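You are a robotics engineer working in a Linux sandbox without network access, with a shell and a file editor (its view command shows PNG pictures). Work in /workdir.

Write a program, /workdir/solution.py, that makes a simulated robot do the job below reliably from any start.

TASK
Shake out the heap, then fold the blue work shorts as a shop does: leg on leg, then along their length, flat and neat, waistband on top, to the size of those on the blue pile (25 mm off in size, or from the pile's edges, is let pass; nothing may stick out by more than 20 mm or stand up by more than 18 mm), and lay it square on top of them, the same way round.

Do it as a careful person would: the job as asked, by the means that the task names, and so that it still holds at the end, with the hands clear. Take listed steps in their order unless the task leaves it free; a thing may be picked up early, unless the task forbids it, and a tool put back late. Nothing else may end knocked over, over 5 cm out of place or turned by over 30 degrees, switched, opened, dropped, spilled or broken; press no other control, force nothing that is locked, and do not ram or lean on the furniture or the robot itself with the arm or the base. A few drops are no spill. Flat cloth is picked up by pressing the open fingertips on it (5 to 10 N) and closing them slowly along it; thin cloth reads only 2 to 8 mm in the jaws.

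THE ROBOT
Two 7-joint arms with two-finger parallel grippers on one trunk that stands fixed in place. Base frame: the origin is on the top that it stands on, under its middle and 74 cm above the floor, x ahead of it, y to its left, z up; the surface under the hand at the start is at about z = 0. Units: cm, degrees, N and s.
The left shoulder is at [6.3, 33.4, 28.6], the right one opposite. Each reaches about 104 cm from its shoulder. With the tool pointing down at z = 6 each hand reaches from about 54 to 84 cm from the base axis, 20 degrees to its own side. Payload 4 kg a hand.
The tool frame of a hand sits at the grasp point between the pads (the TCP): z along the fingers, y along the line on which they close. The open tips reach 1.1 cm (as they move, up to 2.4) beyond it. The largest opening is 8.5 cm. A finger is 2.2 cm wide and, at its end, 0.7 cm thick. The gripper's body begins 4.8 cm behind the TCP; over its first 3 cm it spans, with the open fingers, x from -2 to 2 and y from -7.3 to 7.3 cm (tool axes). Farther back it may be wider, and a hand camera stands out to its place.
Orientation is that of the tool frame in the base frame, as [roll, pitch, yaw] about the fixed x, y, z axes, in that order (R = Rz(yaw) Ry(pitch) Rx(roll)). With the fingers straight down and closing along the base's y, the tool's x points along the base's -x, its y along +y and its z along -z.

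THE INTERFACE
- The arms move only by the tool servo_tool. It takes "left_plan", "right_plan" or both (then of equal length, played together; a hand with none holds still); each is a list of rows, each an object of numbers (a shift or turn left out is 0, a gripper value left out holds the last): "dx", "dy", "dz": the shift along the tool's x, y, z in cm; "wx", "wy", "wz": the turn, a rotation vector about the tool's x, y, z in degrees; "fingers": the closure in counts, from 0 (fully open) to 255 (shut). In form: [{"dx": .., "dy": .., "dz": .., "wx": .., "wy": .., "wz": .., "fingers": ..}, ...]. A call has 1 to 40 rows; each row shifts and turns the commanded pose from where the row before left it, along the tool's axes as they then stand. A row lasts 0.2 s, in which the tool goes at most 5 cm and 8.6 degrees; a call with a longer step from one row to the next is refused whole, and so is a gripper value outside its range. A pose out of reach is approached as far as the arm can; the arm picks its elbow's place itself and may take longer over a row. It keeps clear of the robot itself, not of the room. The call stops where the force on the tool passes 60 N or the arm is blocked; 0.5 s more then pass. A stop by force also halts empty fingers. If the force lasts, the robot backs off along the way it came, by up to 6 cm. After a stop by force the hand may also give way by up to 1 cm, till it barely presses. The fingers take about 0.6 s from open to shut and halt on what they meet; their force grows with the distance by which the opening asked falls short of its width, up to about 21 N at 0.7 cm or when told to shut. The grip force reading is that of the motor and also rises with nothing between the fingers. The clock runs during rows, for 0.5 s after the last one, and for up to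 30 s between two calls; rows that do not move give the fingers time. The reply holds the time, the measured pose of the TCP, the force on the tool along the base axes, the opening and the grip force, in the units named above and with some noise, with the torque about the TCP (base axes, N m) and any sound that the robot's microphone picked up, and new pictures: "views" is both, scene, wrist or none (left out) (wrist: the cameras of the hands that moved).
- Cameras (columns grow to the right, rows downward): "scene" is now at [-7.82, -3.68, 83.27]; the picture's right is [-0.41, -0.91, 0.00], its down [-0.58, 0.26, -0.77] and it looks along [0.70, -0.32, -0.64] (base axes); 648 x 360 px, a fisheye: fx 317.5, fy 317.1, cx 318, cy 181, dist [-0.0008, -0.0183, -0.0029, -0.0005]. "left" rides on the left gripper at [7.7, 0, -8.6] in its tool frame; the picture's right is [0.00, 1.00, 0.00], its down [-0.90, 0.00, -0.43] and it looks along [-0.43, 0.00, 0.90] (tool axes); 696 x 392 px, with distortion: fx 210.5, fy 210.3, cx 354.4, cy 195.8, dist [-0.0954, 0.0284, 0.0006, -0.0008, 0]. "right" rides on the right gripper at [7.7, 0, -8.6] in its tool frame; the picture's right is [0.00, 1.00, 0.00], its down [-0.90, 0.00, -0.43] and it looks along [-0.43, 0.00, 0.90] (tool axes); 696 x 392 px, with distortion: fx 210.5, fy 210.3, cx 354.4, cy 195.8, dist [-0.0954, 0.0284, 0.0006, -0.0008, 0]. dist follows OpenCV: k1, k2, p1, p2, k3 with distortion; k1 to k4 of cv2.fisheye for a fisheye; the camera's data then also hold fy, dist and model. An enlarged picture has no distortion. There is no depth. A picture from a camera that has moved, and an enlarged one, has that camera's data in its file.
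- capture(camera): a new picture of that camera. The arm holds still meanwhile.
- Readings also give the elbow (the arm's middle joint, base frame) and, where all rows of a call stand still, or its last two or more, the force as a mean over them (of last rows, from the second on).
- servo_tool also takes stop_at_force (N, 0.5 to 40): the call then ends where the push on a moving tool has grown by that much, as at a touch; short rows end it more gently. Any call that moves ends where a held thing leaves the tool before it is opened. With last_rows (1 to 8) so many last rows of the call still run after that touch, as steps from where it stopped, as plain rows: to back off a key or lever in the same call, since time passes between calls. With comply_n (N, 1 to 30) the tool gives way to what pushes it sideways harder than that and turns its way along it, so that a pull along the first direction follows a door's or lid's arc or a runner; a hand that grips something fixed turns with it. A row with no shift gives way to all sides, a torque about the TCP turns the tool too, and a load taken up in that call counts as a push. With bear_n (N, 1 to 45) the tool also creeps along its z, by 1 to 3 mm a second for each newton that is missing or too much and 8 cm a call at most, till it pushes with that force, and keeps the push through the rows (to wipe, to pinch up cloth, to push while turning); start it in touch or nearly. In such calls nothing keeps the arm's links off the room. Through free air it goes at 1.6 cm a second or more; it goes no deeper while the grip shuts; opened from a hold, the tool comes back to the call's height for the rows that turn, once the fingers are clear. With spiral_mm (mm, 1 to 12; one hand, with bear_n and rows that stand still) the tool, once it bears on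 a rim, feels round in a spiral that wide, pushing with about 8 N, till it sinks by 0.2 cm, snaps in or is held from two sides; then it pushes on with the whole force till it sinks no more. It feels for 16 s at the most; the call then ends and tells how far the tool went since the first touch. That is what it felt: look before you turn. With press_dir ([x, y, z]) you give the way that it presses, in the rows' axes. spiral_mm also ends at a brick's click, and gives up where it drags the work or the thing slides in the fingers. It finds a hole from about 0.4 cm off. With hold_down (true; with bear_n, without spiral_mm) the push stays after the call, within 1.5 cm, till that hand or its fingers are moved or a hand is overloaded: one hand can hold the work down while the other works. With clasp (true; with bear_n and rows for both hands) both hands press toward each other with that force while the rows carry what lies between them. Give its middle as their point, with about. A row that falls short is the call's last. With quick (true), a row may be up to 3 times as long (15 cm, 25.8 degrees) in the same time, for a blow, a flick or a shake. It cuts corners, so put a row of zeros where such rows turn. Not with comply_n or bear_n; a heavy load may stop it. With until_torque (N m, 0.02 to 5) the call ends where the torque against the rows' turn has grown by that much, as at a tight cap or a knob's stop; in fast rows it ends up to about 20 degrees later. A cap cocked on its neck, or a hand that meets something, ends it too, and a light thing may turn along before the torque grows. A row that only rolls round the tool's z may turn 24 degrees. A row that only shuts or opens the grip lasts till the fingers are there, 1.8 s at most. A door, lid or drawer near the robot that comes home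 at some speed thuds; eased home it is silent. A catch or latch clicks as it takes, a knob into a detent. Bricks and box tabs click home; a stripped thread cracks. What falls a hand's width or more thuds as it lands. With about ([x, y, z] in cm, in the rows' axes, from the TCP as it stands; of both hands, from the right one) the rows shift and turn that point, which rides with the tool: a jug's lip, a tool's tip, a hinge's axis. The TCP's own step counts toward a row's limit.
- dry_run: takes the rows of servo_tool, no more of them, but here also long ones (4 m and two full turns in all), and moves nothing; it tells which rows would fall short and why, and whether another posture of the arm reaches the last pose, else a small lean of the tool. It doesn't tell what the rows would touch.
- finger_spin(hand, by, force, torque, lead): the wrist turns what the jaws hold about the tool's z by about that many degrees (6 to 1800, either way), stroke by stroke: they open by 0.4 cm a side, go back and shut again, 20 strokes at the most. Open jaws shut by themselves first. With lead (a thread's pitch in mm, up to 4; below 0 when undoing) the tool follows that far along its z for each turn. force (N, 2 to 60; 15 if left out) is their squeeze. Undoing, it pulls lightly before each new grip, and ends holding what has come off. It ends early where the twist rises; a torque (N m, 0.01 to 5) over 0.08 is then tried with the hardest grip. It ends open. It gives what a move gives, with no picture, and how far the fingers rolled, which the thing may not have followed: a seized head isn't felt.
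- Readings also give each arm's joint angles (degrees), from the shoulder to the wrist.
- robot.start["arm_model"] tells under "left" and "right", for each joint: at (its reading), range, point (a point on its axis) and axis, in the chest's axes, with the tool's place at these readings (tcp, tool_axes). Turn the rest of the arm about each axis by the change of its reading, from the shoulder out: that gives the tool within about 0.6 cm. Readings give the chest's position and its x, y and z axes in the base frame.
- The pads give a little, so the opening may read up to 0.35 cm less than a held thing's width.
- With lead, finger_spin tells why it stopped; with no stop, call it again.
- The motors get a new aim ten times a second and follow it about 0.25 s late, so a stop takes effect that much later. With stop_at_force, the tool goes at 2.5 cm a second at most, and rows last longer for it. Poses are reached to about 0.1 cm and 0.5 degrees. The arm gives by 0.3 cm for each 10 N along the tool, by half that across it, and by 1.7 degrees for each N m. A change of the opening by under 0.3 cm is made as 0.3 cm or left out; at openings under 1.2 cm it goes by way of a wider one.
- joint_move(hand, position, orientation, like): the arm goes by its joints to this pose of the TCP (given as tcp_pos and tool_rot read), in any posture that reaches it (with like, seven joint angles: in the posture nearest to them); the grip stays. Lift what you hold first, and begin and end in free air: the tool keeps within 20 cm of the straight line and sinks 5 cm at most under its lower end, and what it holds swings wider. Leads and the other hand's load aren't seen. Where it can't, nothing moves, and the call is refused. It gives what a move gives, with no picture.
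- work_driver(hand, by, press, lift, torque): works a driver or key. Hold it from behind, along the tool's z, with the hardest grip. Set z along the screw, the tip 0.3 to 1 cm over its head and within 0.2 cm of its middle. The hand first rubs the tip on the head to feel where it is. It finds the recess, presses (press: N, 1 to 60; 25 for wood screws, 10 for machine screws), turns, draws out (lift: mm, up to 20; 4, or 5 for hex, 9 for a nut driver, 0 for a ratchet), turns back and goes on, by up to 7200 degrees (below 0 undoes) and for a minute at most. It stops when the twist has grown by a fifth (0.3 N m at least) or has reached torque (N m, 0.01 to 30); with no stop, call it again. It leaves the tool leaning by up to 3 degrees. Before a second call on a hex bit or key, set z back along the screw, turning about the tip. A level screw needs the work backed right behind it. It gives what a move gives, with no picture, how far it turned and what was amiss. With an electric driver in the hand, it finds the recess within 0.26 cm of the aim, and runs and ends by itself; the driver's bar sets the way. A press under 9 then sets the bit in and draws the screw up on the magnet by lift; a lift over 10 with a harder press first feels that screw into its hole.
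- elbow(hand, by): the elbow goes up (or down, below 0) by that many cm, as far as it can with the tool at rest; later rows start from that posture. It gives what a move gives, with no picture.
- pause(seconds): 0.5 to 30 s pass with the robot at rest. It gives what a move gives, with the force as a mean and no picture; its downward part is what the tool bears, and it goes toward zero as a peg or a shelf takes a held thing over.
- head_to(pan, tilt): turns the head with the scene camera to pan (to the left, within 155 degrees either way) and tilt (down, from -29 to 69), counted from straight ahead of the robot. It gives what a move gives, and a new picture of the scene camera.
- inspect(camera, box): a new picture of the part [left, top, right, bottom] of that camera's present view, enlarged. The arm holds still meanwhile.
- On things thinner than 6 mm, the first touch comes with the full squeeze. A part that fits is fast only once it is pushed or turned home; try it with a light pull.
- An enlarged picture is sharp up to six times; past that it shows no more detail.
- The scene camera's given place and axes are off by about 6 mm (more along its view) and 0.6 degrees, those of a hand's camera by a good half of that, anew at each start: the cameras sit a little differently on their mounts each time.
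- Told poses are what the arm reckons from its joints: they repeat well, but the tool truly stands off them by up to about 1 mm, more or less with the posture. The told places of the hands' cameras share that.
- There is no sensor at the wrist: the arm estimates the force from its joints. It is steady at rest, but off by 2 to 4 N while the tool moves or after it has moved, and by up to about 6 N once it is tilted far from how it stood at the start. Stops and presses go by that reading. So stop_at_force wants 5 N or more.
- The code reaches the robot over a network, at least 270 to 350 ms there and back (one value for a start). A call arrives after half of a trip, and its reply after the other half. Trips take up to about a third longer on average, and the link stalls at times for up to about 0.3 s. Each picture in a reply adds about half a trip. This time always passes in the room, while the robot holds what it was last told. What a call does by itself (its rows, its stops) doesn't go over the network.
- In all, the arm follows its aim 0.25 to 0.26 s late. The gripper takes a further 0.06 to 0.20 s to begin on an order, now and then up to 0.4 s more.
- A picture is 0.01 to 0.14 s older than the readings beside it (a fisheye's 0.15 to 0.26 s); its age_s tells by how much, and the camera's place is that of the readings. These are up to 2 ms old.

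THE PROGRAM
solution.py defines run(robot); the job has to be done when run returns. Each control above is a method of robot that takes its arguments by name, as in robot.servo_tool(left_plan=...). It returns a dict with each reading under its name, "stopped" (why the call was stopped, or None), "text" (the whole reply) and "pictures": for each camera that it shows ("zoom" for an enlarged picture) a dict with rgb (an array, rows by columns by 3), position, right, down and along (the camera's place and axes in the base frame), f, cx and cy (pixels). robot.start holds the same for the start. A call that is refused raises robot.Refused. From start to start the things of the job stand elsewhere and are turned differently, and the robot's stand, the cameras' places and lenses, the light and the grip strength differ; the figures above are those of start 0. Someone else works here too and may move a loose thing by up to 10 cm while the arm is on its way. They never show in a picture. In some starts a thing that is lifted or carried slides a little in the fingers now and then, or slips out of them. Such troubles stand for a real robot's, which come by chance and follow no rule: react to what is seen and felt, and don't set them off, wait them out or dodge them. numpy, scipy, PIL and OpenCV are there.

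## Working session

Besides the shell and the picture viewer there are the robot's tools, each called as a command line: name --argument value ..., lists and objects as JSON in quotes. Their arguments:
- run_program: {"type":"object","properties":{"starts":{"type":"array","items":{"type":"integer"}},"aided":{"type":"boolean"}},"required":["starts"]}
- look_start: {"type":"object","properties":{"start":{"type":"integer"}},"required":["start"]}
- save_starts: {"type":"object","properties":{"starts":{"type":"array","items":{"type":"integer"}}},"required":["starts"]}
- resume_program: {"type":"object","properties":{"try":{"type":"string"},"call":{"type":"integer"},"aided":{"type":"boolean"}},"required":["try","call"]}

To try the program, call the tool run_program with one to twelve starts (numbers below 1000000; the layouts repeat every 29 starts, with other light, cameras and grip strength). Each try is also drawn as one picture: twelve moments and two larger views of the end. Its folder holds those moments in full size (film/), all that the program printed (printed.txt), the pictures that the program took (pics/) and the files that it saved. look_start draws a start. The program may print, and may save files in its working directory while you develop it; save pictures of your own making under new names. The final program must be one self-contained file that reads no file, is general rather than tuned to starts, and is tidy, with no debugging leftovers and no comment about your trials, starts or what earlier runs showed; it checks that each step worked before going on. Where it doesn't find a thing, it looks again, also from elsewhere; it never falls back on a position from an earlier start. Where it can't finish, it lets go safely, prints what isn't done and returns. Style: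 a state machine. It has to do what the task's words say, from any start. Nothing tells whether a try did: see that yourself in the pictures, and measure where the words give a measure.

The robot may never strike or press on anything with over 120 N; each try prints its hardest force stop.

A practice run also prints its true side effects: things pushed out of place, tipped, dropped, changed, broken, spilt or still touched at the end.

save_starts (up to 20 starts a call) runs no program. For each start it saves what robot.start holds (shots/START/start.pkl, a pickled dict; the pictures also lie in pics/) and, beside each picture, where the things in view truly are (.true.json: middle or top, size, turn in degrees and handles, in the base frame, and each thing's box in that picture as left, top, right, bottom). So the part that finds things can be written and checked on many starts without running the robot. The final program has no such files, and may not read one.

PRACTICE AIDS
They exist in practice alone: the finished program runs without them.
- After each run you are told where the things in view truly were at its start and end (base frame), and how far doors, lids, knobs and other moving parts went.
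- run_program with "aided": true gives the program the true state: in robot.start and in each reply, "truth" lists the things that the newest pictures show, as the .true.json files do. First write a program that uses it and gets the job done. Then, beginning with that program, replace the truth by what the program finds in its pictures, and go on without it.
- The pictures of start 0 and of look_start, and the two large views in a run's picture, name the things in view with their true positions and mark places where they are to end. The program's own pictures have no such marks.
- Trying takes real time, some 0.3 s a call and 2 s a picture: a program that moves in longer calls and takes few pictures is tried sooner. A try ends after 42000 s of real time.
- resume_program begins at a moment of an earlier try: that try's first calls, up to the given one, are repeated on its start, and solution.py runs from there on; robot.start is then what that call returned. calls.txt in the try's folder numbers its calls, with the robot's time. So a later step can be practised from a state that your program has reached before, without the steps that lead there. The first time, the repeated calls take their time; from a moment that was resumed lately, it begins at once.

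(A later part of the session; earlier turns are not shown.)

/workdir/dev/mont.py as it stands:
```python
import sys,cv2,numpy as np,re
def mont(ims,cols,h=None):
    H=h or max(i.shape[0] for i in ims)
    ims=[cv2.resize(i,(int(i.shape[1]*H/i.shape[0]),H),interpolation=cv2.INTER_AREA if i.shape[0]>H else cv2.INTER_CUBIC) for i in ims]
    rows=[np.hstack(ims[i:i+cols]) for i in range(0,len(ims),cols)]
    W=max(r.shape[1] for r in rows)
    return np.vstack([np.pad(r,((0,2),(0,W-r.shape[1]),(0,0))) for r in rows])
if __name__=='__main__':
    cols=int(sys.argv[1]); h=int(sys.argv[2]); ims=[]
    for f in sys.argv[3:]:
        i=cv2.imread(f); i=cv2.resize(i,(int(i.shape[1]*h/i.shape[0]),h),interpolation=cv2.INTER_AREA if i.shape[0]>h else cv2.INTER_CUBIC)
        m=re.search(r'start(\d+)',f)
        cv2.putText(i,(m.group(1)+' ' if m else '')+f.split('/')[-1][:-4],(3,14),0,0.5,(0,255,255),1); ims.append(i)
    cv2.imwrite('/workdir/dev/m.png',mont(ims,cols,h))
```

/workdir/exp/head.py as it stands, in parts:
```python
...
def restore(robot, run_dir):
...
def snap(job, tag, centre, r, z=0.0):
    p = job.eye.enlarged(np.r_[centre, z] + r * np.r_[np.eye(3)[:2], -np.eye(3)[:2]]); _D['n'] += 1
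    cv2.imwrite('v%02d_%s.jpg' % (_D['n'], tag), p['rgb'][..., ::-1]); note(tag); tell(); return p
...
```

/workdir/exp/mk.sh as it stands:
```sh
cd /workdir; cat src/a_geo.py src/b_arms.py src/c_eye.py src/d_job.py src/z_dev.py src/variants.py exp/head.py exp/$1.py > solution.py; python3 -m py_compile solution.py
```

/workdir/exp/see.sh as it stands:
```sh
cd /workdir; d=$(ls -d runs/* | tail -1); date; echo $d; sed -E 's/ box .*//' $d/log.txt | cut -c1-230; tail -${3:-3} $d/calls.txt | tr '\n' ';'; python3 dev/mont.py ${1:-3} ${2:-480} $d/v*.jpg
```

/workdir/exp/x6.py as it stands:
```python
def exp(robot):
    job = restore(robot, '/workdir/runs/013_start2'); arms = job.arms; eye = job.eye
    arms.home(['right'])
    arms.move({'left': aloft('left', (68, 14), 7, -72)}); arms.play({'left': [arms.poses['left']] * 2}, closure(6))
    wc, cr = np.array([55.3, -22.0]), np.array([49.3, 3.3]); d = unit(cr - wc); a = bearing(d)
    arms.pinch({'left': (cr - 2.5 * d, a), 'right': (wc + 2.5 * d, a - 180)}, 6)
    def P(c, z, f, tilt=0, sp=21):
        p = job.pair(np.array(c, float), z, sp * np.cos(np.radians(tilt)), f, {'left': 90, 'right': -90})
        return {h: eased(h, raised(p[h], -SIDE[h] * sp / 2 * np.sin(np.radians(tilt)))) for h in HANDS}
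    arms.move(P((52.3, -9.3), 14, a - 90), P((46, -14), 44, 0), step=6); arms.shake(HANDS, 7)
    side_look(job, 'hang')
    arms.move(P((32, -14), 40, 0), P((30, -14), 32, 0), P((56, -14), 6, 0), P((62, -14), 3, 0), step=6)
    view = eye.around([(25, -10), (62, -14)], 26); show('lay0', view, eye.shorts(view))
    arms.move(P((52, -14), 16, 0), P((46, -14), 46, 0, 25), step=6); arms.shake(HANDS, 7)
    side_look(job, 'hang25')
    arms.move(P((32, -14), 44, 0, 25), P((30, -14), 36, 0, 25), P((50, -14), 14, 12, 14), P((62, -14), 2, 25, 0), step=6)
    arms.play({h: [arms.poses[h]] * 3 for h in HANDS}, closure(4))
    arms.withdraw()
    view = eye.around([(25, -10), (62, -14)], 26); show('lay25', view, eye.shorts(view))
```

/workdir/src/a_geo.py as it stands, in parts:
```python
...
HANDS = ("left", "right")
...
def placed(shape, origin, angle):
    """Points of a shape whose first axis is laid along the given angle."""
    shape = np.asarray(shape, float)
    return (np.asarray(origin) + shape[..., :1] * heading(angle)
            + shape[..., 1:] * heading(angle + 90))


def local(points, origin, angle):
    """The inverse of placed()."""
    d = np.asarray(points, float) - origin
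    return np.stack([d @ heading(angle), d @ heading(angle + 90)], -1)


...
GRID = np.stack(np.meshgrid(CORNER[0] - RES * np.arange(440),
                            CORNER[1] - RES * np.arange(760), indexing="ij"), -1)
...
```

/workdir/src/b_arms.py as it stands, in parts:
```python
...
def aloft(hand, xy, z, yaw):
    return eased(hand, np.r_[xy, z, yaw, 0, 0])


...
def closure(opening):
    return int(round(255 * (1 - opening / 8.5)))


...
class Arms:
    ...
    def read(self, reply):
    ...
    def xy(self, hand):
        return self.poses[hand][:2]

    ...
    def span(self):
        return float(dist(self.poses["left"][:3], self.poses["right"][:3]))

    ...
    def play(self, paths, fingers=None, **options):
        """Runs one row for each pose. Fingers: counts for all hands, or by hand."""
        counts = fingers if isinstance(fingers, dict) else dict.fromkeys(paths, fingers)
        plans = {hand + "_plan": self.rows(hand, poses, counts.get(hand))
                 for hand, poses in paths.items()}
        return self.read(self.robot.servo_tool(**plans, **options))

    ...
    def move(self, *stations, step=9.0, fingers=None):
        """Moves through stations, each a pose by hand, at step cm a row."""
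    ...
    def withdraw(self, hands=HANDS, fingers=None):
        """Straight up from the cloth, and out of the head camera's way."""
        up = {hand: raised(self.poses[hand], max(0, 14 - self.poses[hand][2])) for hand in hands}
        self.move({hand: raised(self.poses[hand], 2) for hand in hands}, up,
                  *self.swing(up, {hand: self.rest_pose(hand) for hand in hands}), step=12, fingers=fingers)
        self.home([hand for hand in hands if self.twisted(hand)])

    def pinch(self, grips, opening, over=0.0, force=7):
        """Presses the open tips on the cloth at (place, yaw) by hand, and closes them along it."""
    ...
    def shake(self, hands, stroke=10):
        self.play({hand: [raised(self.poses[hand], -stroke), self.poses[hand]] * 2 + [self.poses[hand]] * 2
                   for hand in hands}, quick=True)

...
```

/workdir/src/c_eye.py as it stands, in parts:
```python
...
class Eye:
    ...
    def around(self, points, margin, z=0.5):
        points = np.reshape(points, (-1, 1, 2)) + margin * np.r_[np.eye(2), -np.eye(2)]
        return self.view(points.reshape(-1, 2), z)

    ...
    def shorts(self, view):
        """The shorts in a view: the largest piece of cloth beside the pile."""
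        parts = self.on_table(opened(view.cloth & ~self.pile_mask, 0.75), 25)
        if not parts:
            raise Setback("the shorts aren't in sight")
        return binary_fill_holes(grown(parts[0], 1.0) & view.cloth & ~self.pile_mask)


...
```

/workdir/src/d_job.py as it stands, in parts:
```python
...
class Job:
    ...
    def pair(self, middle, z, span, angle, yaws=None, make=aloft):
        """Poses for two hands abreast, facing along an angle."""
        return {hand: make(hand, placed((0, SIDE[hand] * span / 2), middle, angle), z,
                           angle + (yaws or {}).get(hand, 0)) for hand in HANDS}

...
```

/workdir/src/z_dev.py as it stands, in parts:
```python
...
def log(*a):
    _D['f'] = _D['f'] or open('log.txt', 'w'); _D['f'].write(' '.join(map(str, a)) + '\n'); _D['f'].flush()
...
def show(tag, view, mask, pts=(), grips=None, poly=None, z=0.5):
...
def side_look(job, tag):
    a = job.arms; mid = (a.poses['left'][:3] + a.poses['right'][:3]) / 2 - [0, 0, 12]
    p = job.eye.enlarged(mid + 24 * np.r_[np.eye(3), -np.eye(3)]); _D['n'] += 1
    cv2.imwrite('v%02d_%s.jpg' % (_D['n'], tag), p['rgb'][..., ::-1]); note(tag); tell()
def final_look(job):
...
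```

resume_program --try "016_start2" --call 43 --aided true

```text
start 2: the program ran to its end; ended at 166 s after 17 calls; force stops 0; side effects: none; picture: runs/020_start2/film.png
truly, at the start (base frame, cm): blue work shorts middle [60.0, -19.2, 3.2], its own corners (two of the hem, then the upper outer ends) [[54.3, -16.6, 0.1], [58.9, -26.7, 0.1], [57.1, -28.9, 2.6], [50.1, -17.3, 0.5]], the middle of its top edge [61.2, -27.7, 4.5], 19% lying open; folded blue work shorts middle [57.2, 22.9, 2.4], turned 102.0 degrees; folded blue work shorts middle [58.9, 22.6, 0.8], turned 100.0 degrees
truly, at the end (base frame, cm): blue work shorts middle [48.8, -10.9, 1.0], its own corners (two of the hem, then the upper outer ends) [[34.9, 0.6, 0.5], [24.9, -0.4, 0.2], [53.8, -35.1, 0.3], [54.7, -30.4, 0.1]], the middle of its top edge [70.1, -26.1, 1.2], 47% lying open
```

```bash
cd /workdir; sh exp/see.sh 2 700
```

```text
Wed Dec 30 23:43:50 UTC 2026
runs/020_start2
pinch t 138.5 cpu 218 | l [50.0,0.7,0.2,103.3,0.1,-0.2] F[-1,-2,7] w0.43 J[64,59,52,86,-51,60,-102] | r [55.1,-19.4,0.4,-76.7,0.2,0.5] F[-2,1,6] w0.84 J[20,46,8,94,-9,40,-84]
hang t 143.9 cpu 290 | l [46.0,-3.5,43.6,90.3,5.0,-4.7] F[-1,-1,-3] w0.43 J[63,34,59,40,-35,110,-116] | r [45.8,-24.3,43.6,-90.2,-0.0,-0.3] F[-1,2,-1] w0.84 J[23,14,15,62,-4,104,-99]
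   T [[53.1, -3.6, 13.8], [41.9, 5.2, 10.4], [44.2, -29.9, 27.2], [46.7, -26.1, 27.6]] neck [46.2, -28.3, 44.8] top 46.2 open 0.13
show lay0 t 148.1 cpu 337 | l [61.9,-3.4,3.2,89.8,-0.2,0.2] F[-3,-2,1] w0.43 J[48,68,47,49,-44,77,-104] | r [62.0,-24.4,3.1,-89.8,-0.1,0.3] F[-1,0,-2] w0.84 J[14,50,11,79,-11,52,-90]
   T [[43.0, -2.6, 0.7], [31.4, 7.4, 0.1], [46.2, -30.2, 0.2], [47.9, -26.3, 0.1]] neck [62.5, -28.3, 4.3] top 5.7 open 0.39
hang25 t 154.1 cpu 395 | l [45.8,-4.6,41.7,89.9,7.7,-7.2] F[-1,-2,0] w0.43 J[70,31,61,51,-32,100,-115] | r [45.8,-23.3,50.2,-90.1,9.5,2.0] F[0,3,-5] w0.84 J[25,9,14,57,-3,105,-101]
   T [[50.2, 0.6, 11.6], [42.4, -1.5, 7.3], [43.6, -31.9, 34.9], [49.9, -29.1, 36.0]] neck [46.2, -27.2, 51.8] top 52.6 open 0.11
show lay25 t 165.2 cpu 465 | l [40.1,56.0,26.0,0.1,0.1,0.1] F[0,-1,0] w4.05 J[-69,22,-50,91,18,74,17] | r [39.9,-56.0,25.9,-0.2,0.2,-0.0] F[0,0,-2] w4.05 J[-50,16,-20,93,6,72,28]
   T [[34.9, 0.6, 0.5], [24.9, -0.4, 0.2], [53.8, -35.1, 0.3], [54.7, -30.4, 0.1]] neck [70.1, -26.1, 1.2] top 4.9 open 0.47
58 160.3 s servo_tool;59 165.2 s servo_tool;60 165.5 s inspect;
```

View /workdir/dev/m.png

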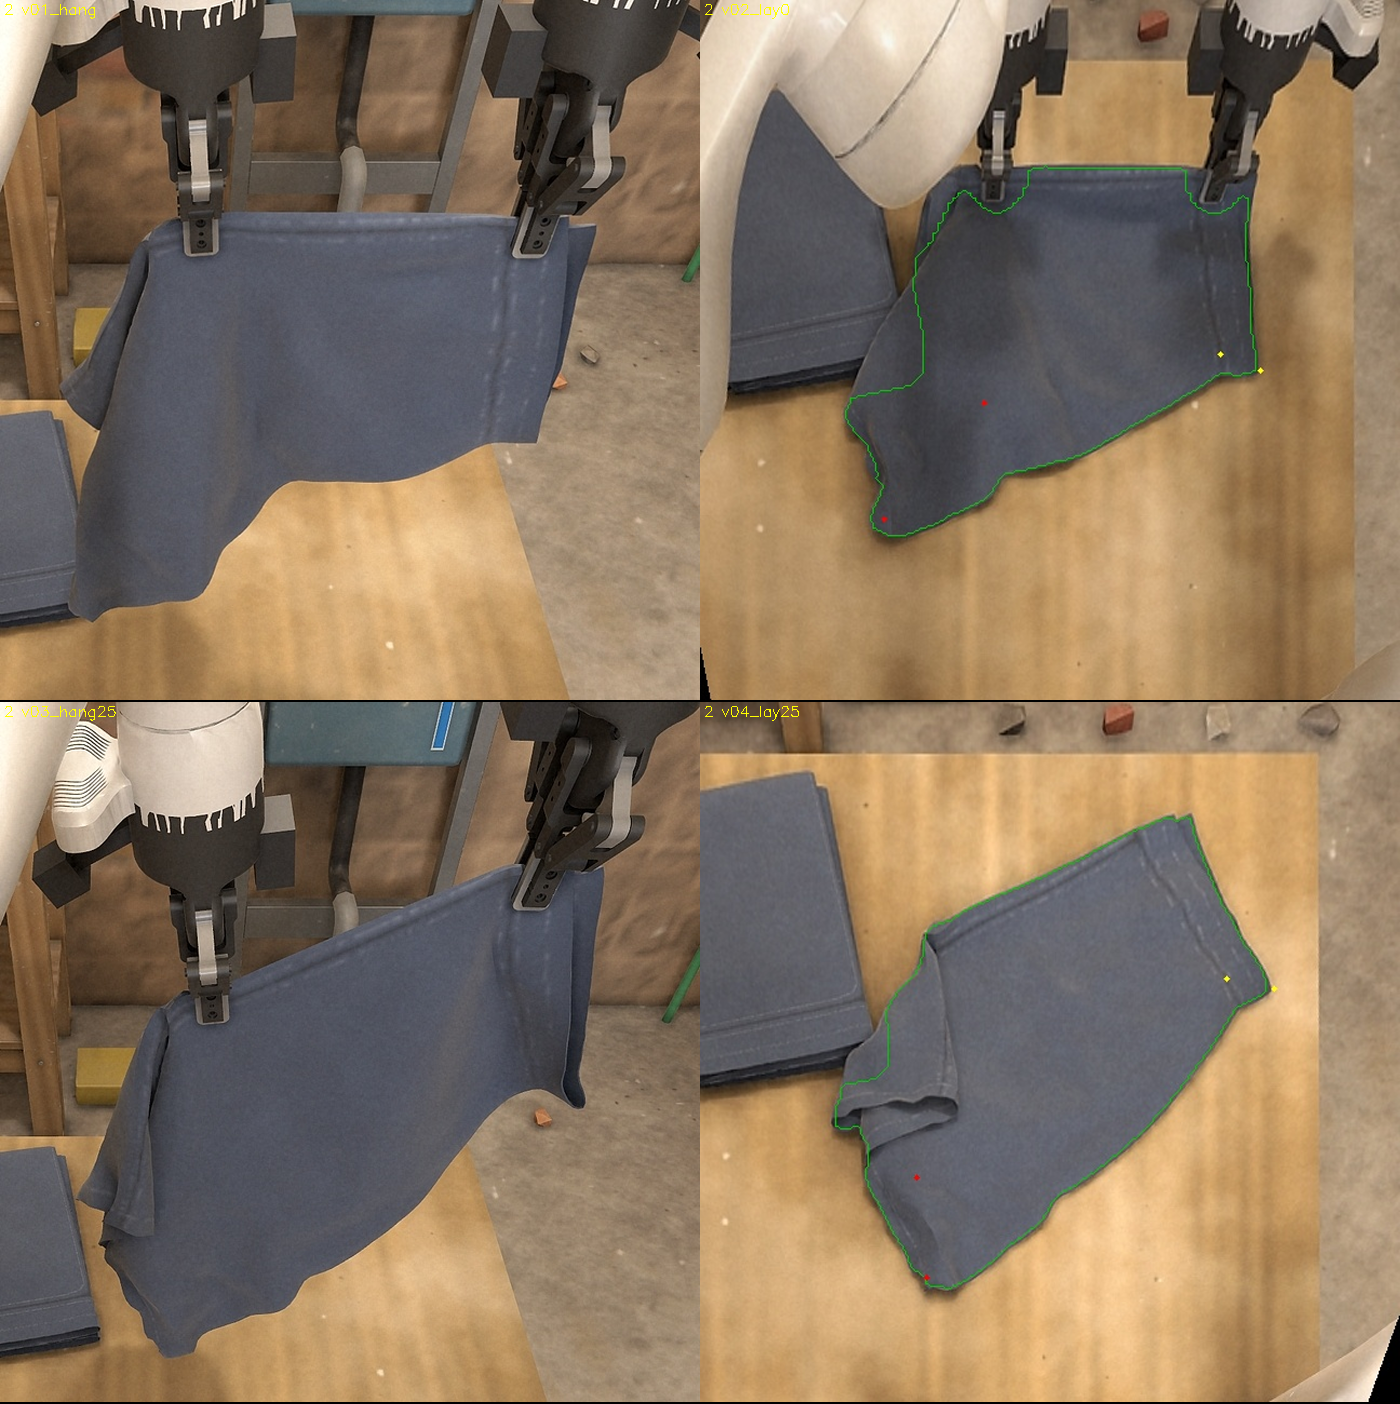

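```bash
cd /workdir; cat > exp/x7.py <<'EOF'
def exp(robot):
    job = restore(robot, '/workdir/runs/013_start2'); arms = job.arms; eye = job.eye
    view = eye.around([(25, -10), (62, -14)], 26); mask = eye.shorts(view)
    o, a = np.array([69.9, -26.0]), 114.5
    pts = local(GRID[mask], o, a); line = pts[abs(pts[:, 0] - 25.5) < 1.0, 1]; lo, hi = line.min(), line.max(); log(lo, hi)
    op = 6
    grips = {'left': (placed((26.2, hi - 2.2), o, a), a - 90), 'right': (placed((26.2, lo + 2.2), o, a), a - 90)}
    show('grips', view, mask, [], grips)
    grips['left'] = (grips['left'][0], a + 90)
    arms.pinch(grips, op, over=0.4, force=9)
    sp = arms.span(); log('span', sp)
    yaws = {'left': 90, 'right': -90}
    P = lambda c, z, f: job.pair(np.array(c, float), z, sp, f, yaws)
    here = (arms.xy('left') + arms.xy('right')) / 2
    arms.move(P(here, 12, a), P((46, -10), 34, 60), P((44, -12), 38, 0), step=6); arms.shake(HANDS, 7)
    side_look(job, 'hang')
    arms.move(P((34, -16), 30, 0), P((34, -16), 25, 0), P((56, -16), 4, 0), P((62, -16), 1.5, 0), step=5)
    view = eye.around([(45, -16)], 26); show('wood', view, eye.shorts(view))
    c, pa = eye.pile; f = pa - 90
    end = placed((-15.3 + (hi - lo) / 2, -13.9 + 3.0), c, pa); at = lambda u: placed((u, 0), end, f)
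    arms.move(P((52, -16), 12, 0), P((44, -12), 36, 0), P(at(-28), 36, f), P(at(-28), 36, f), P(at(-28), 28, f), P(at(-6), 7.5, f), P(at(0), 4.8, f), step=5)
    snap(job, 'placed', c, 24, 4)
    arms.play({h: [arms.poses[h]] * 3 for h in HANDS}, closure(4.0))
    arms.withdraw()
    final_look(job); snap(job, 'end', c, 24, 4)
EOF
sh exp/mk.sh x7
```

```text
(no output)
```

resume_program --try "020_start2" --call 60 --aided true

```text
start 2: the program crashed; ended at 178 s after 5 calls; force stops 0; side effects: none; picture: runs/021_start2/film.png
truly, at the start (base frame, cm): blue work shorts middle [60.0, -19.2, 3.2], its own corners (two of the hem, then the upper outer ends) [[54.3, -16.6, 0.1], [58.9, -26.7, 0.1], [57.1, -28.9, 2.6], [50.1, -17.3, 0.5]], the middle of its top edge [61.2, -27.7, 4.5], 19% lying open; folded blue work shorts middle [57.2, 22.9, 2.4], turned 102.0 degrees; folded blue work shorts middle [58.9, 22.6, 0.8], turned 100.0 degrees
truly, at the end (base frame, cm): blue work shorts middle [48.8, -10.9, 1.0], its own corners (two of the hem, then the upper outer ends) [[34.9, 0.6, 0.5], [24.9, -0.4, 0.2], [53.8, -35.1, 0.3], [54.7, -30.4, 0.1]], the middle of its top edge [70.1, -26.1, 1.2], 47% lying open; folded blue work shorts middle [57.2, 22.9, 2.4], turned 102.0 degrees; folded blue work shorts middle [58.9, 22.6, 0.8], turned 100.0 degrees
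Traceback (most recent call last):
  File "solution.py", line 1122, in run
    try: _run(robot)
         ~~~~^^^^^^^
  File "solution.py", line 1151, in _run
    def _run(robot): exp(robot)
                     ~~~^^^^^^^
  File "solution.py", line 1172, in exp
    arms.pinch(grips, op, over=0.4, force=9)
    ~~~~~~~~~~^^^^^^^^^^^^^^^^^^^^^^^^^^^^^^
  File "solution.py", line 541, in pinch
    self.move(start, *self.swing(start, {hand: raised(pose, 11) for hand, pose in low.items()}),
    ~~~~~~~~~^^^^^^^^^^^^^^^^^^^^^^^^^^^^^^^^^^^^^^^^^^^^^^^^^^^^^^^^^^^^^^^^^^^^^^^^^^^^^^^^^^^
  File "solution.py", line 496, in move
    raise Setback("an arm can't get where it should")
<run_path>.Setback: an arm can't get where it should
```

```bash
cd /workdir; sh exp/see.sh 4 480
```

```text
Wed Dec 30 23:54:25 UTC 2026
runs/021_start2
-1.378858181119208 28.270088355086386
show grips t 165.5 cpu 479 | l [40.1,56.1,26.1,0.1,0.1,0.1] F[0,-1,0] w4.05 J[-69,22,-50,91,18,74,17] | r [39.9,-56.0,25.9,-0.2,0.2,-0.0] F[0,0,-2] w4.05 J[-50,16,-20,93,6,72,28]
   T [[34.9, 0.6, 0.5], [24.9, -0.4, 0.2], [53.8, -35.1, 0.3], [54.7, -30.4, 0.1]] neck [70.1, -26.1, 1.2] top 4.9 open 0.47
SHORT 15.7 time: 173.9 | left_tcp_pos: [40.69, -5.41, 15.98] | left_tool_rot: [-179.8, 0.0, -178.4] | left_ft_force: [-0.7, -0.2, 1.8] | left_wrist_torque: [0.0, 0.05, -0.02] | left_width: 6.05 | left_grip_force: 0.1 | left_joint 
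SHORT 15.7 time: 174.9 | left_tcp_pos: [40.71, -5.3, 15.94] | left_tool_rot: [-179.8, 0.0, -178.4] | left_ft_force: [-1.1, -0.8, 1.5] | left_wrist_torque: [0.03, -0.03, -0.03] | left_width: 6.05 | left_grip_force: 0.0 | left_joint
SHORT 15.8 time: 176.2 | left_tcp_pos: [40.7, -5.21, 15.94] | left_tool_rot: [-179.8, 0.0, -177.9] | left_ft_force: [-1.7, -0.3, -0.2] | left_wrist_torque: [-0.07, -0.09, 0.0] | left_width: 6.05 | left_grip_force: 0.0 | left_joint
SHORT 15.8 time: 177.4 | left_tcp_pos: [40.64, -5.14, 15.95] | left_tool_rot: [-179.5, 0.0, -177.6] | left_ft_force: [0.3, -0.3, -0.7] | left_wrist_torque: [-0.09, 0.04, -0.04] | left_width: 6.05 | left_grip_force: 0.1 | left_join
Traceback (most recent call last):
  File "solution.py", line 1122, in run
    try: _run(robot)
         ~~~~^^^^^^^
  File "solution.py", line 1151, in _run
    def _run(robot): exp(robot)
                     ~~~^^^^^^^
  File "solution.py", line 1172, in exp
    arms.pinch(grips, op, over=0.4, force=9)
    ~~~~~~~~~~^^^^^^^^^^^^^^^^^^^^^^^^^^^^^^
  File "solution.py", line 541, in pinch
    self.move(start, *self.swing(start, {hand: raised(pose, 11) for hand, pose in low.items()}),
    ~~~~~~~~~^^^^^^^^^^^^^^^^^^^^^^^^^^^^^^^^^^^^^^^^^^^^^^^^^^^^^^^^^^^^^^^^^^^^^^^^^^^^^^^^^^^
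  File "solution.py", line 496, in move
    raise Setback("an arm can't get where it should")
<run_path>.Setback: an arm can't get where it should

63 174.9 s servo_tool;64 176.2 s servo_tool;65 177.4 s servo_tool;
```

View /workdir/dev/m.png

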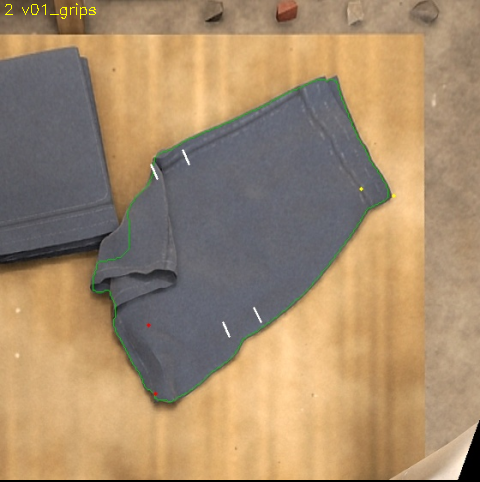

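```bash
cd /workdir; grep SHORT runs/021_start2/log.txt | head -1 | tr '|' '\n'
```

```text
SHORT 15.7 time: 173.9 
 left_tcp_pos: [40.69, -5.41, 15.98] 
 left_tool_rot: [-179.8, 0.0, -178.4] 
 left_ft_force: [-0.7, -0.2, 1.8] 
 left_wrist_torque: [0.0, 0.05, -0.02] 
 left_width: 6.05 
 left_grip_force: 0.1 
 left_joint angles: [82.9, 83.1, 117.0, 86.2, -84.4, 117.2, -175.3] 
 left_elbow: [12.6, -8.3, 33.11] 
 left hand out of reach, approached as far as the arm can: row 12 (row 12: joint 6, 7 at its end (1 is at the shoulder); short by 2.4 cm and 6.0 degrees) 
 right_tcp_pos: [58.84, -8.13, 15.46] 
 right_tool_rot: [-179.8, -0.1, 22.2] 
 right_ft_force: [0.3, 0.3, -0.5] 
 right_wrist_torque: [-0.1, 0.01, 0.02] 
 right_width: 6.05 
 right_grip_force: 0.0 
 right_joint angles: [13.0, 47.0, -24.9, 68.0, 19.0, 68.8, -15.3] 
 right_elbow: [35.91, -26.71, 57.5] 
 left joints allow a turn about the tool's z of: [350.0, 0.0] 
 right joints allow a turn about the tool's z of: [140.0, -210.0] 
 chest position: [-0.0, -0.01, 28.57] 
 chest axes: [[1.0, 0.0, 0.0], [0.0, 1.0, 0.0], [0.0, 0.0, 1.0]] 
 head pan, tilt: [-0.1, 52.1]
```

```bash
cd /workdir; sed -i "/grips\['left'\] = (grips/d; s/yaws = {'left': 90, 'right': -90}/yaws = {'left': -90, 'right': -90}/" exp/x7.py; sh exp/mk.sh x7
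```

```text
(no output)
```

resume_program --try "020_start2" --call 60 --aided true

```text
start 2: the program ran to its end; ended at 210 s after 17 calls; force stops 0; side effects: none; picture: runs/022_start2/film.png
truly, at the start (base frame, cm): blue work shorts middle [60.0, -19.2, 3.2], its own corners (two of the hem, then the upper outer ends) [[54.3, -16.6, 0.1], [58.9, -26.7, 0.1], [57.1, -28.9, 2.6], [50.1, -17.3, 0.5]], the middle of its top edge [61.2, -27.7, 4.5], 19% lying open; folded blue work shorts middle [57.2, 22.9, 2.4], turned 102.0 degrees; folded blue work shorts middle [58.9, 22.6, 0.8], turned 100.0 degrees
truly, at the end (base frame, cm): blue work shorts middle [58.4, 18.3, 4.3], its own corners (two of the hem, then the upper outer ends) [[45.5, 5.2, 3.9], [51.0, 38.9, 2.9], [41.9, 24.1, 3.7], [43.0, 13.3, 3.4]], the middle of its top edge [47.7, 6.4, 6.7], 36% lying open
```

```bash
cd /workdir; sh exp/see.sh 4 480
```

```text
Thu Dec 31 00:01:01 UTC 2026
runs/022_start2
-1.378858181119208 28.270088355086386
show grips t 165.5 cpu 2 | l [40.1,56.1,26.1,0.1,0.1,0.1] F[0,-1,0] w4.05 J[-69,22,-50,91,18,74,17] | r [39.9,-56.0,25.9,-0.2,0.2,-0.0] F[0,0,-2] w4.05 J[-50,16,-20,93,6,72,28]
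   T [[34.9, 0.6, 0.5], [24.9, -0.4, 0.2], [53.8, -35.1, 0.3], [54.7, -30.4, 0.1]] neck [70.1, -26.1, 1.2] top 4.9 open 0.47
pinch t 175.2 cpu 53 | l [35.2,-13.2,0.3,24.3,0.2,-0.6] F[-1,1,8] w0.41 J[42,54,-28,84,30,49,-104] | r [58.5,-2.4,0.5,24.4,0.3,0.3] F[0,0,10] w0.73 J[20,58,-22,69,22,56,-20]
span 25.644720126710745
hang t 181.0 cpu 118 | l [44.0,0.7,37.5,-90.0,-0.2,0.5] F[0,-3,-2] w0.41 J[14,38,-66,53,36,106,26] | r [44.0,-24.8,37.5,-89.7,-0.5,-0.3] F[-2,0,-3] w0.65 J[12,11,0,78,0,92,-102]
   T [[46.8, -25.4, 9.8], [44.6, 4.9, 22.5], [39.6, -6.9, 11.8], [41.1, -18.0, 10.2]] neck [37.9, -25.4, 13.6] top 39.9 open 0.13
show wood t 185.4 cpu 163 | l [62.0,-3.1,1.5,-89.9,-0.1,0.1] F[-1,-1,0] w0.41 J[17,73,-53,48,52,77,36] | r [62.1,-28.9,1.6,-90.0,0.1,0.2] F[-2,0,2] w0.65 J[5,50,1,80,-2,49,-93]
   T [[39.1, -30.1, 0.1], [49.1, 0.0, 1.9], [36.3, -11.3, 0.6], [35.5, -22.0, 0.2]] neck [38.0, -29.8, 3.8] top 4.3 open 0.35
placed t 193.4 cpu 274 | l [65.4,37.4,4.7,-78.3,0.0,-0.2] F[-2,-3,0] w0.41 J[-28,64,-57,69,52,72,51] | r [70.8,12.3,4.9,-78.1,13.1,9.2] F[-4,-2,2] w0.65 J[33,69,-6,34,7,61,-115]
   T [[45.6, 5.2, 3.9], [51.0, 38.9, 3.0], [41.9, 24.1, 3.8], [43.1, 13.4, 3.5]] neck [47.7, 6.3, 6.6] top 7.5 open 0.35
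show final t 201.2 cpu 328 | l [40.0,55.9,26.0,0.0,0.1,0.1] F[0,-1,0] w4.0 J[-74,25,-58,92,22,76,13] | r [39.8,-55.8,25.7,-0.1,0.2,-0.0] F[0,0,0] w4.05 J[-56,17,-28,93,8,72,26]
   T [[45.5, 5.2, 3.9], [51.0, 38.9, 2.9], [41.9, 24.1, 3.7], [43.0, 13.3, 3.4]] neck [47.7, 6.4, 6.7] top 7.2 open 0.36
FINAL own [[-15.0, 15.2], [16.8, 3.0], [4.2, 14.9], [-6.6, 16.0], [-14.3, 12.8]] z [3.9, 2.9, 3.7, 3.4] top 7.2
FINAL
end t 208.9 cpu 336 | l [40.0,55.9,26.0,0.0,0.1,0.1] F[0,-2,1] w4.0 J[-74,25,-58,92,22,75,12] | r [40.1,-56.0,26.2,-0.1,-0.1,-0.4] F[-2,0,-1] w8.53 J[-56,18,-29,92,9,73,25]
   T [[45.5, 5.2, 3.9], [51.0, 38.9, 2.9], [41.9, 24.1, 3.7], [43.0, 13.3, 3.4]] neck [47.7, 6.4, 6.7] top 7.2 open 0.36
75 205.5 s capture;76 208.9 s servo_tool;77 209.2 s inspect;
```

View /workdir/dev/m.png

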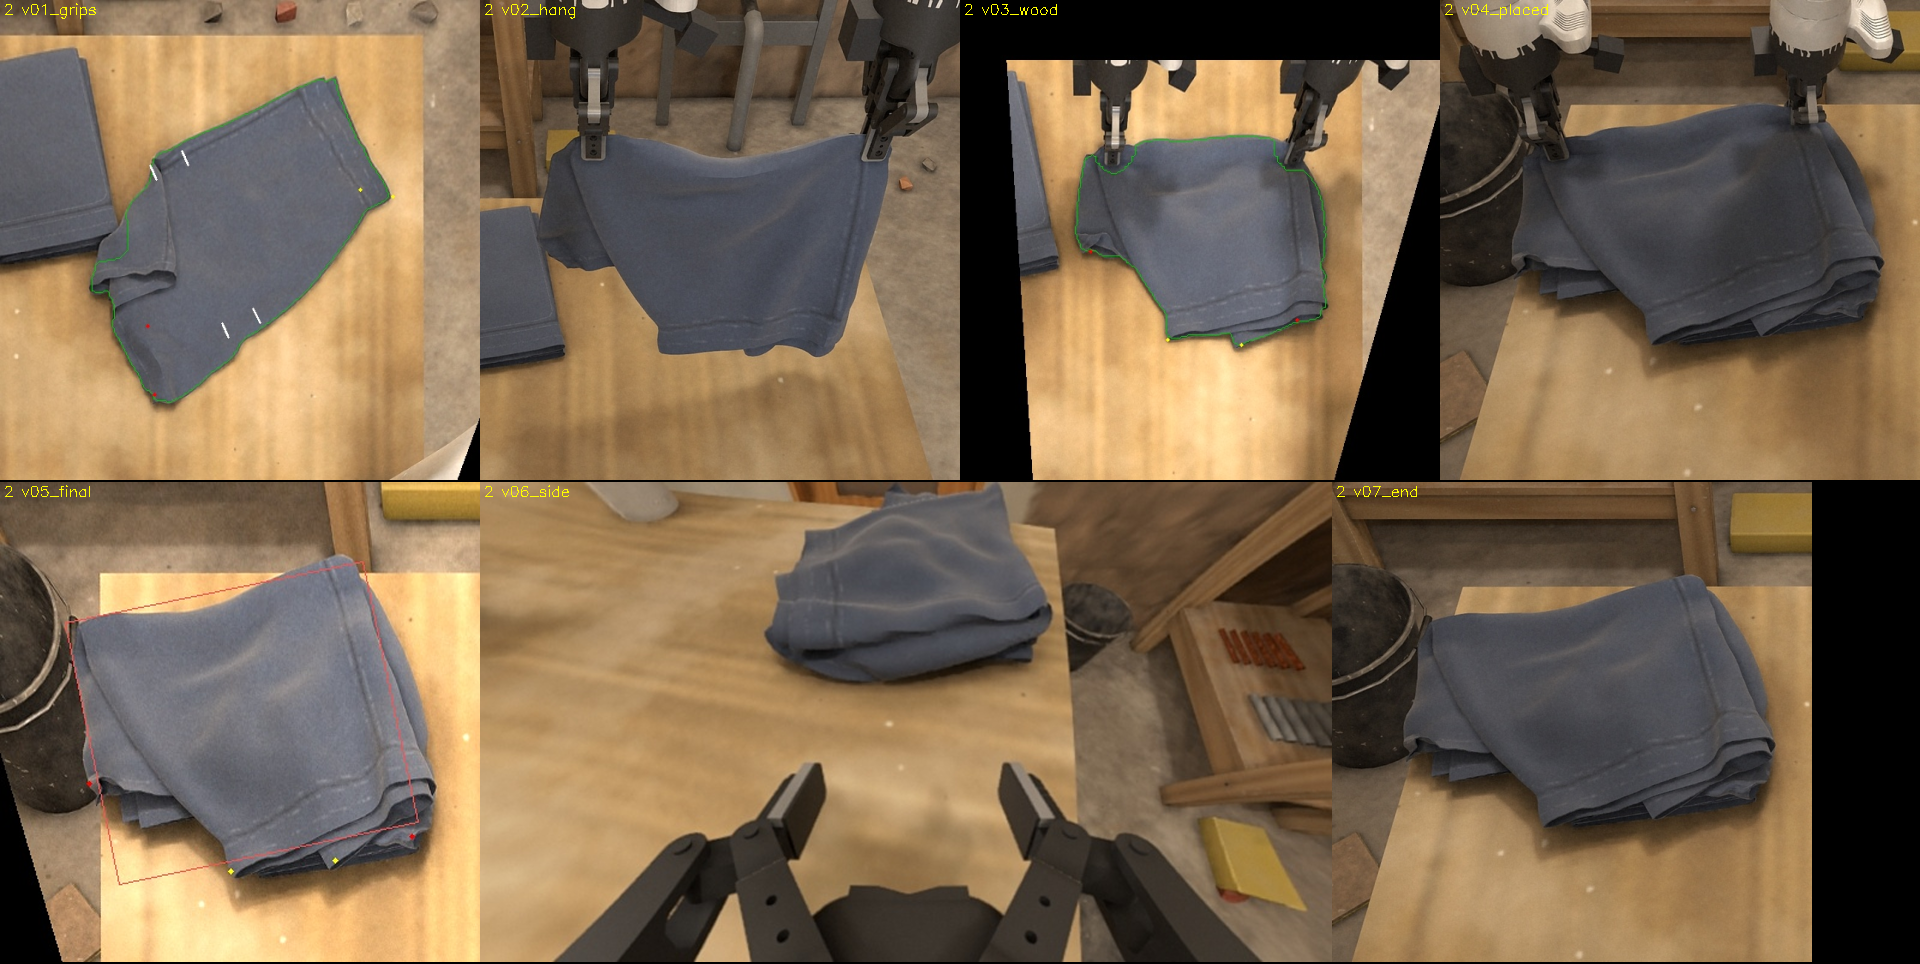

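```bash
cd /workdir; sed -n 44,62p runs/020_start2/calls.txt | tr '\n' ';'
cat > exp/x8.py <<'EOF'
def exp(robot):
    job = restore(robot, '/workdir/runs/013_start2'); arms = job.arms; eye = job.eye
    sp = 21.3
    def P(end, d, u, z, phi, tilt):
        c = placed((u + sp * np.sin(np.radians(tilt)) * np.sin(np.radians(phi)), -sp * np.cos(np.radians(tilt))), end, d)
        f = d + tilt * np.sin(np.radians(phi))
        return {'left': aloft('left', placed((u, 0), end, d), z, f + 90 - 180 * flip), 'right': aloft('right', c, z + sp * np.sin(np.radians(tilt)) * np.cos(np.radians(phi)), f - 90 + 180 * flip)}
    flip = 0
    end, d = np.array([66., -12]), -25
    for tag, tilt, path, step in (('sweep25', 25, [(-52, 37.5, 0), (-34, 31.5, 0), (-22, 24, 20), (-6, 6, 70), (0, 2.5, 90)], 7),
                                  ('quick25', 25, [(-42, 39, 0), (-28, 31, 0), (-6, 6, 70), (0, 2.5, 90)], 14),
                                  ('sweep12', 12, [(-52, 37.5, 0), (-34, 31.5, 0), (-22, 24, 20), (-6, 6, 70), (0, 2.5, 90)], 7),
                                  ('quick33', 33, [(-46, 39, 0), (-28, 31, 0), (-6, 6, 70), (0, 2.5, 90)], 11)):
        arms.move(P(end, d, -14, 22, 0, tilt) if arms.poses['left'][2] < 10 else {}, P(end, d, -32, 44, 0, tilt), step=9); arms.shake(HANDS, 7)
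        arms.move(P(end, d, *path[0], tilt), P(end, d, *path[0], tilt)); side_look(job, 'hang')
        arms.move(*[P(end, d, *p, tilt) for p in path[1:]], step=step)
        view = eye.around([(30, 0), (62, -20)], 26); show(tag, view, eye.shorts(view))
EOF
sh exp/mk.sh x8
```

```text
44 120.7 s joint_move;45 122.4 s servo_tool;46 125.0 s servo_tool;47 129.5 s servo_tool;48 138.5 s servo_tool;49 141.3 s servo_tool;50 143.9 s servo_tool;51 144.2 s inspect;52 148.1 s servo_tool;53 148.4 s inspect;54 151.7 s servo_tool;55 154.1 s servo_tool;56 154.4 s inspect;57 158.4 s servo_tool;58 160.3 s servo_tool;59 165.2 s servo_tool;60 165.5 s inspect;
```

```bash
cd /workdir; python3 - <<'EOF'
s=open('exp/x8.py').read()
a=s.index("    end, d = "); b=s.index("        arms.move(P(end, d, -14")
s=s[:a]+'''    end, d = np.array([66., -18]), -45
    for tag, tilt, path, step in (('quick25', 25, [(-43, 37.5, 0), (-30, 35.5, 0), (-18, 24, 25), (-4, 6, 70), (0, 2.5, 90)], 14),
                                  ('quick12', 12, [(-43, 37.5, 0), (-30, 35.5, 0), (-18, 24, 25), (-4, 6, 70), (0, 2.5, 90)], 14),
                                  ('quick33', 33, [(-43, 37.5, 0), (-30, 35.5, 0), (-18, 24, 25), (-4, 6, 70), (0, 2.5, 90)], 14),
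                                  ('sweep25', 25, [(-48, 37, 0), (-32, 32, 0), (-20, 23, 20), (-5, 6, 70), (0, 2.5, 90)], 7)):
'''+s[b:]
open('exp/x8.py','w').write(s)
EOF
sh exp/mk.sh x8
```

```text
(no output)
```

resume_program --try "020_start2" --call 51 --aided true

```text
start 2: the program crashed; ended at 157 s after 6 calls; force stops 0; side effects: work shorts is still touched; picture: runs/023_start2/film.png
truly, at the start (base frame, cm): blue work shorts middle [60.0, -19.2, 3.2], its own corners (two of the hem, then the upper outer ends) [[54.3, -16.6, 0.1], [58.9, -26.7, 0.1], [57.1, -28.9, 2.6], [50.1, -17.3, 0.5]], the middle of its top edge [61.2, -27.7, 4.5], 19% lying open; folded blue work shorts middle [57.2, 22.9, 2.4], turned 102.0 degrees; folded blue work shorts middle [58.9, 22.6, 0.8], turned 100.0 degrees
truly, at the end (base frame, cm): blue work shorts middle [37.3, 0.3, 33.2], its own corners (two of the hem, then the upper outer ends) [[50.0, 8.1, 13.1], [41.7, 9.7, 8.9], [18.5, -11.7, 38.1], [24.9, -14.4, 37.9]], the middle of its top edge [25.8, -9.7, 53.6], 12% lying open
Traceback (most recent call last):
  File "solution.py", line 1122, in run
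    try: _run(robot)
         ~~~~^^^^^^^
  File "solution.py", line 1151, in _run
    def _run(robot): exp(robot)
                     ~~~^^^^^^^
  File "solution.py", line 1177, in exp
    arms.move(P(end, d, *path[0], tilt), P(end, d, *path[0], tilt)); side_look(job, 'hang')
    ~~~~~~~~~^^^^^^^^^^^^^^^^^^^^^^^^^^^^^^^^^^^^^^^^^^^^^^^^^^^^^^
  File "solution.py", line 496, in move
    raise Setback("an arm can't get where it should")
<run_path>.Setback: an arm can't get where it should
```

```bash
cd /workdir; sh exp/see.sh 4 480
```

```text
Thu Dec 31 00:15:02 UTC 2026
runs/023_start2
SHORT 11.5 time: 153.4 | left_tcp_pos: [42.24, 5.33, 45.93] | left_tool_rot: [177.1, -0.1, 44.2] | left_ft_force: [-4.7, -6.4, 2.9] | left_wrist_torque: [0.03, 0.2, -0.07] | left_width: 0.43 | left_grip_force: 11.0 | left_joint an
SHORT 11.5 time: 154.6 | left_tcp_pos: [41.98, 5.5, 45.79] | left_tool_rot: [177.0, 0.0, 44.2] | left_ft_force: [-5.2, -8.0, 2.4] | left_wrist_torque: [0.14, 0.17, -0.05] | left_width: 0.43 | left_grip_force: 10.5 | left_joint ang
SHORT 11.4 time: 155.8 | left_tcp_pos: [41.85, 5.59, 45.68] | left_tool_rot: [177.5, -0.2, 44.6] | left_ft_force: [-5.5, -7.7, 1.8] | left_wrist_torque: [0.05, 0.1, -0.06] | left_width: 0.43 | left_grip_force: 11.1 | left_joint an
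SHORT 11.4 time: 157.0 | left_tcp_pos: [41.83, 5.7, 45.63] | left_tool_rot: [177.3, -0.3, 44.5] | left_ft_force: [-6.4, -8.5, 2.4] | left_wrist_torque: [0.0, 0.03, -0.03] | left_width: 0.43 | left_grip_force: 11.1 | left_joint ang
Traceback (most recent call last):
  File "solution.py", line 1122, in run
    try: _run(robot)
         ~~~~^^^^^^^
  File "solution.py", line 1151, in _run
    def _run(robot): exp(robot)
                     ~~~^^^^^^^
  File "solution.py", line 1177, in exp
    arms.move(P(end, d, *path[0], tilt), P(end, d, *path[0], tilt)); side_look(job, 'hang')
    ~~~~~~~~~^^^^^^^^^^^^^^^^^^^^^^^^^^^^^^^^^^^^^^^^^^^^^^^^^^^^^^
  File "solution.py", line 496, in move
    raise Setback("an arm can't get where it should")
<run_path>.Setback: an arm can't get where it should

55 154.6 s servo_tool;56 155.8 s servo_tool;57 157.0 s servo_tool;[ WARN:0@0.024] global loadsave.cpp:275 findDecoder imread_('runs/023_start2/v*.jpg'): can't open/read file: check file path/integrity
Traceback (most recent call last):
  File "/workdir/dev/mont.py", line 11, in <module>
    i=cv2.imread(f); i=cv2.resize(i,(int(i.shape[1]*h/i.shape[0]),h),interpolation=cv2.INTER_AREA if i.shape[0]>h else cv2.INTER_CUBIC)
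                                         ^^^^^^^
AttributeError: 'NoneType' object has no attribute 'shape'
```

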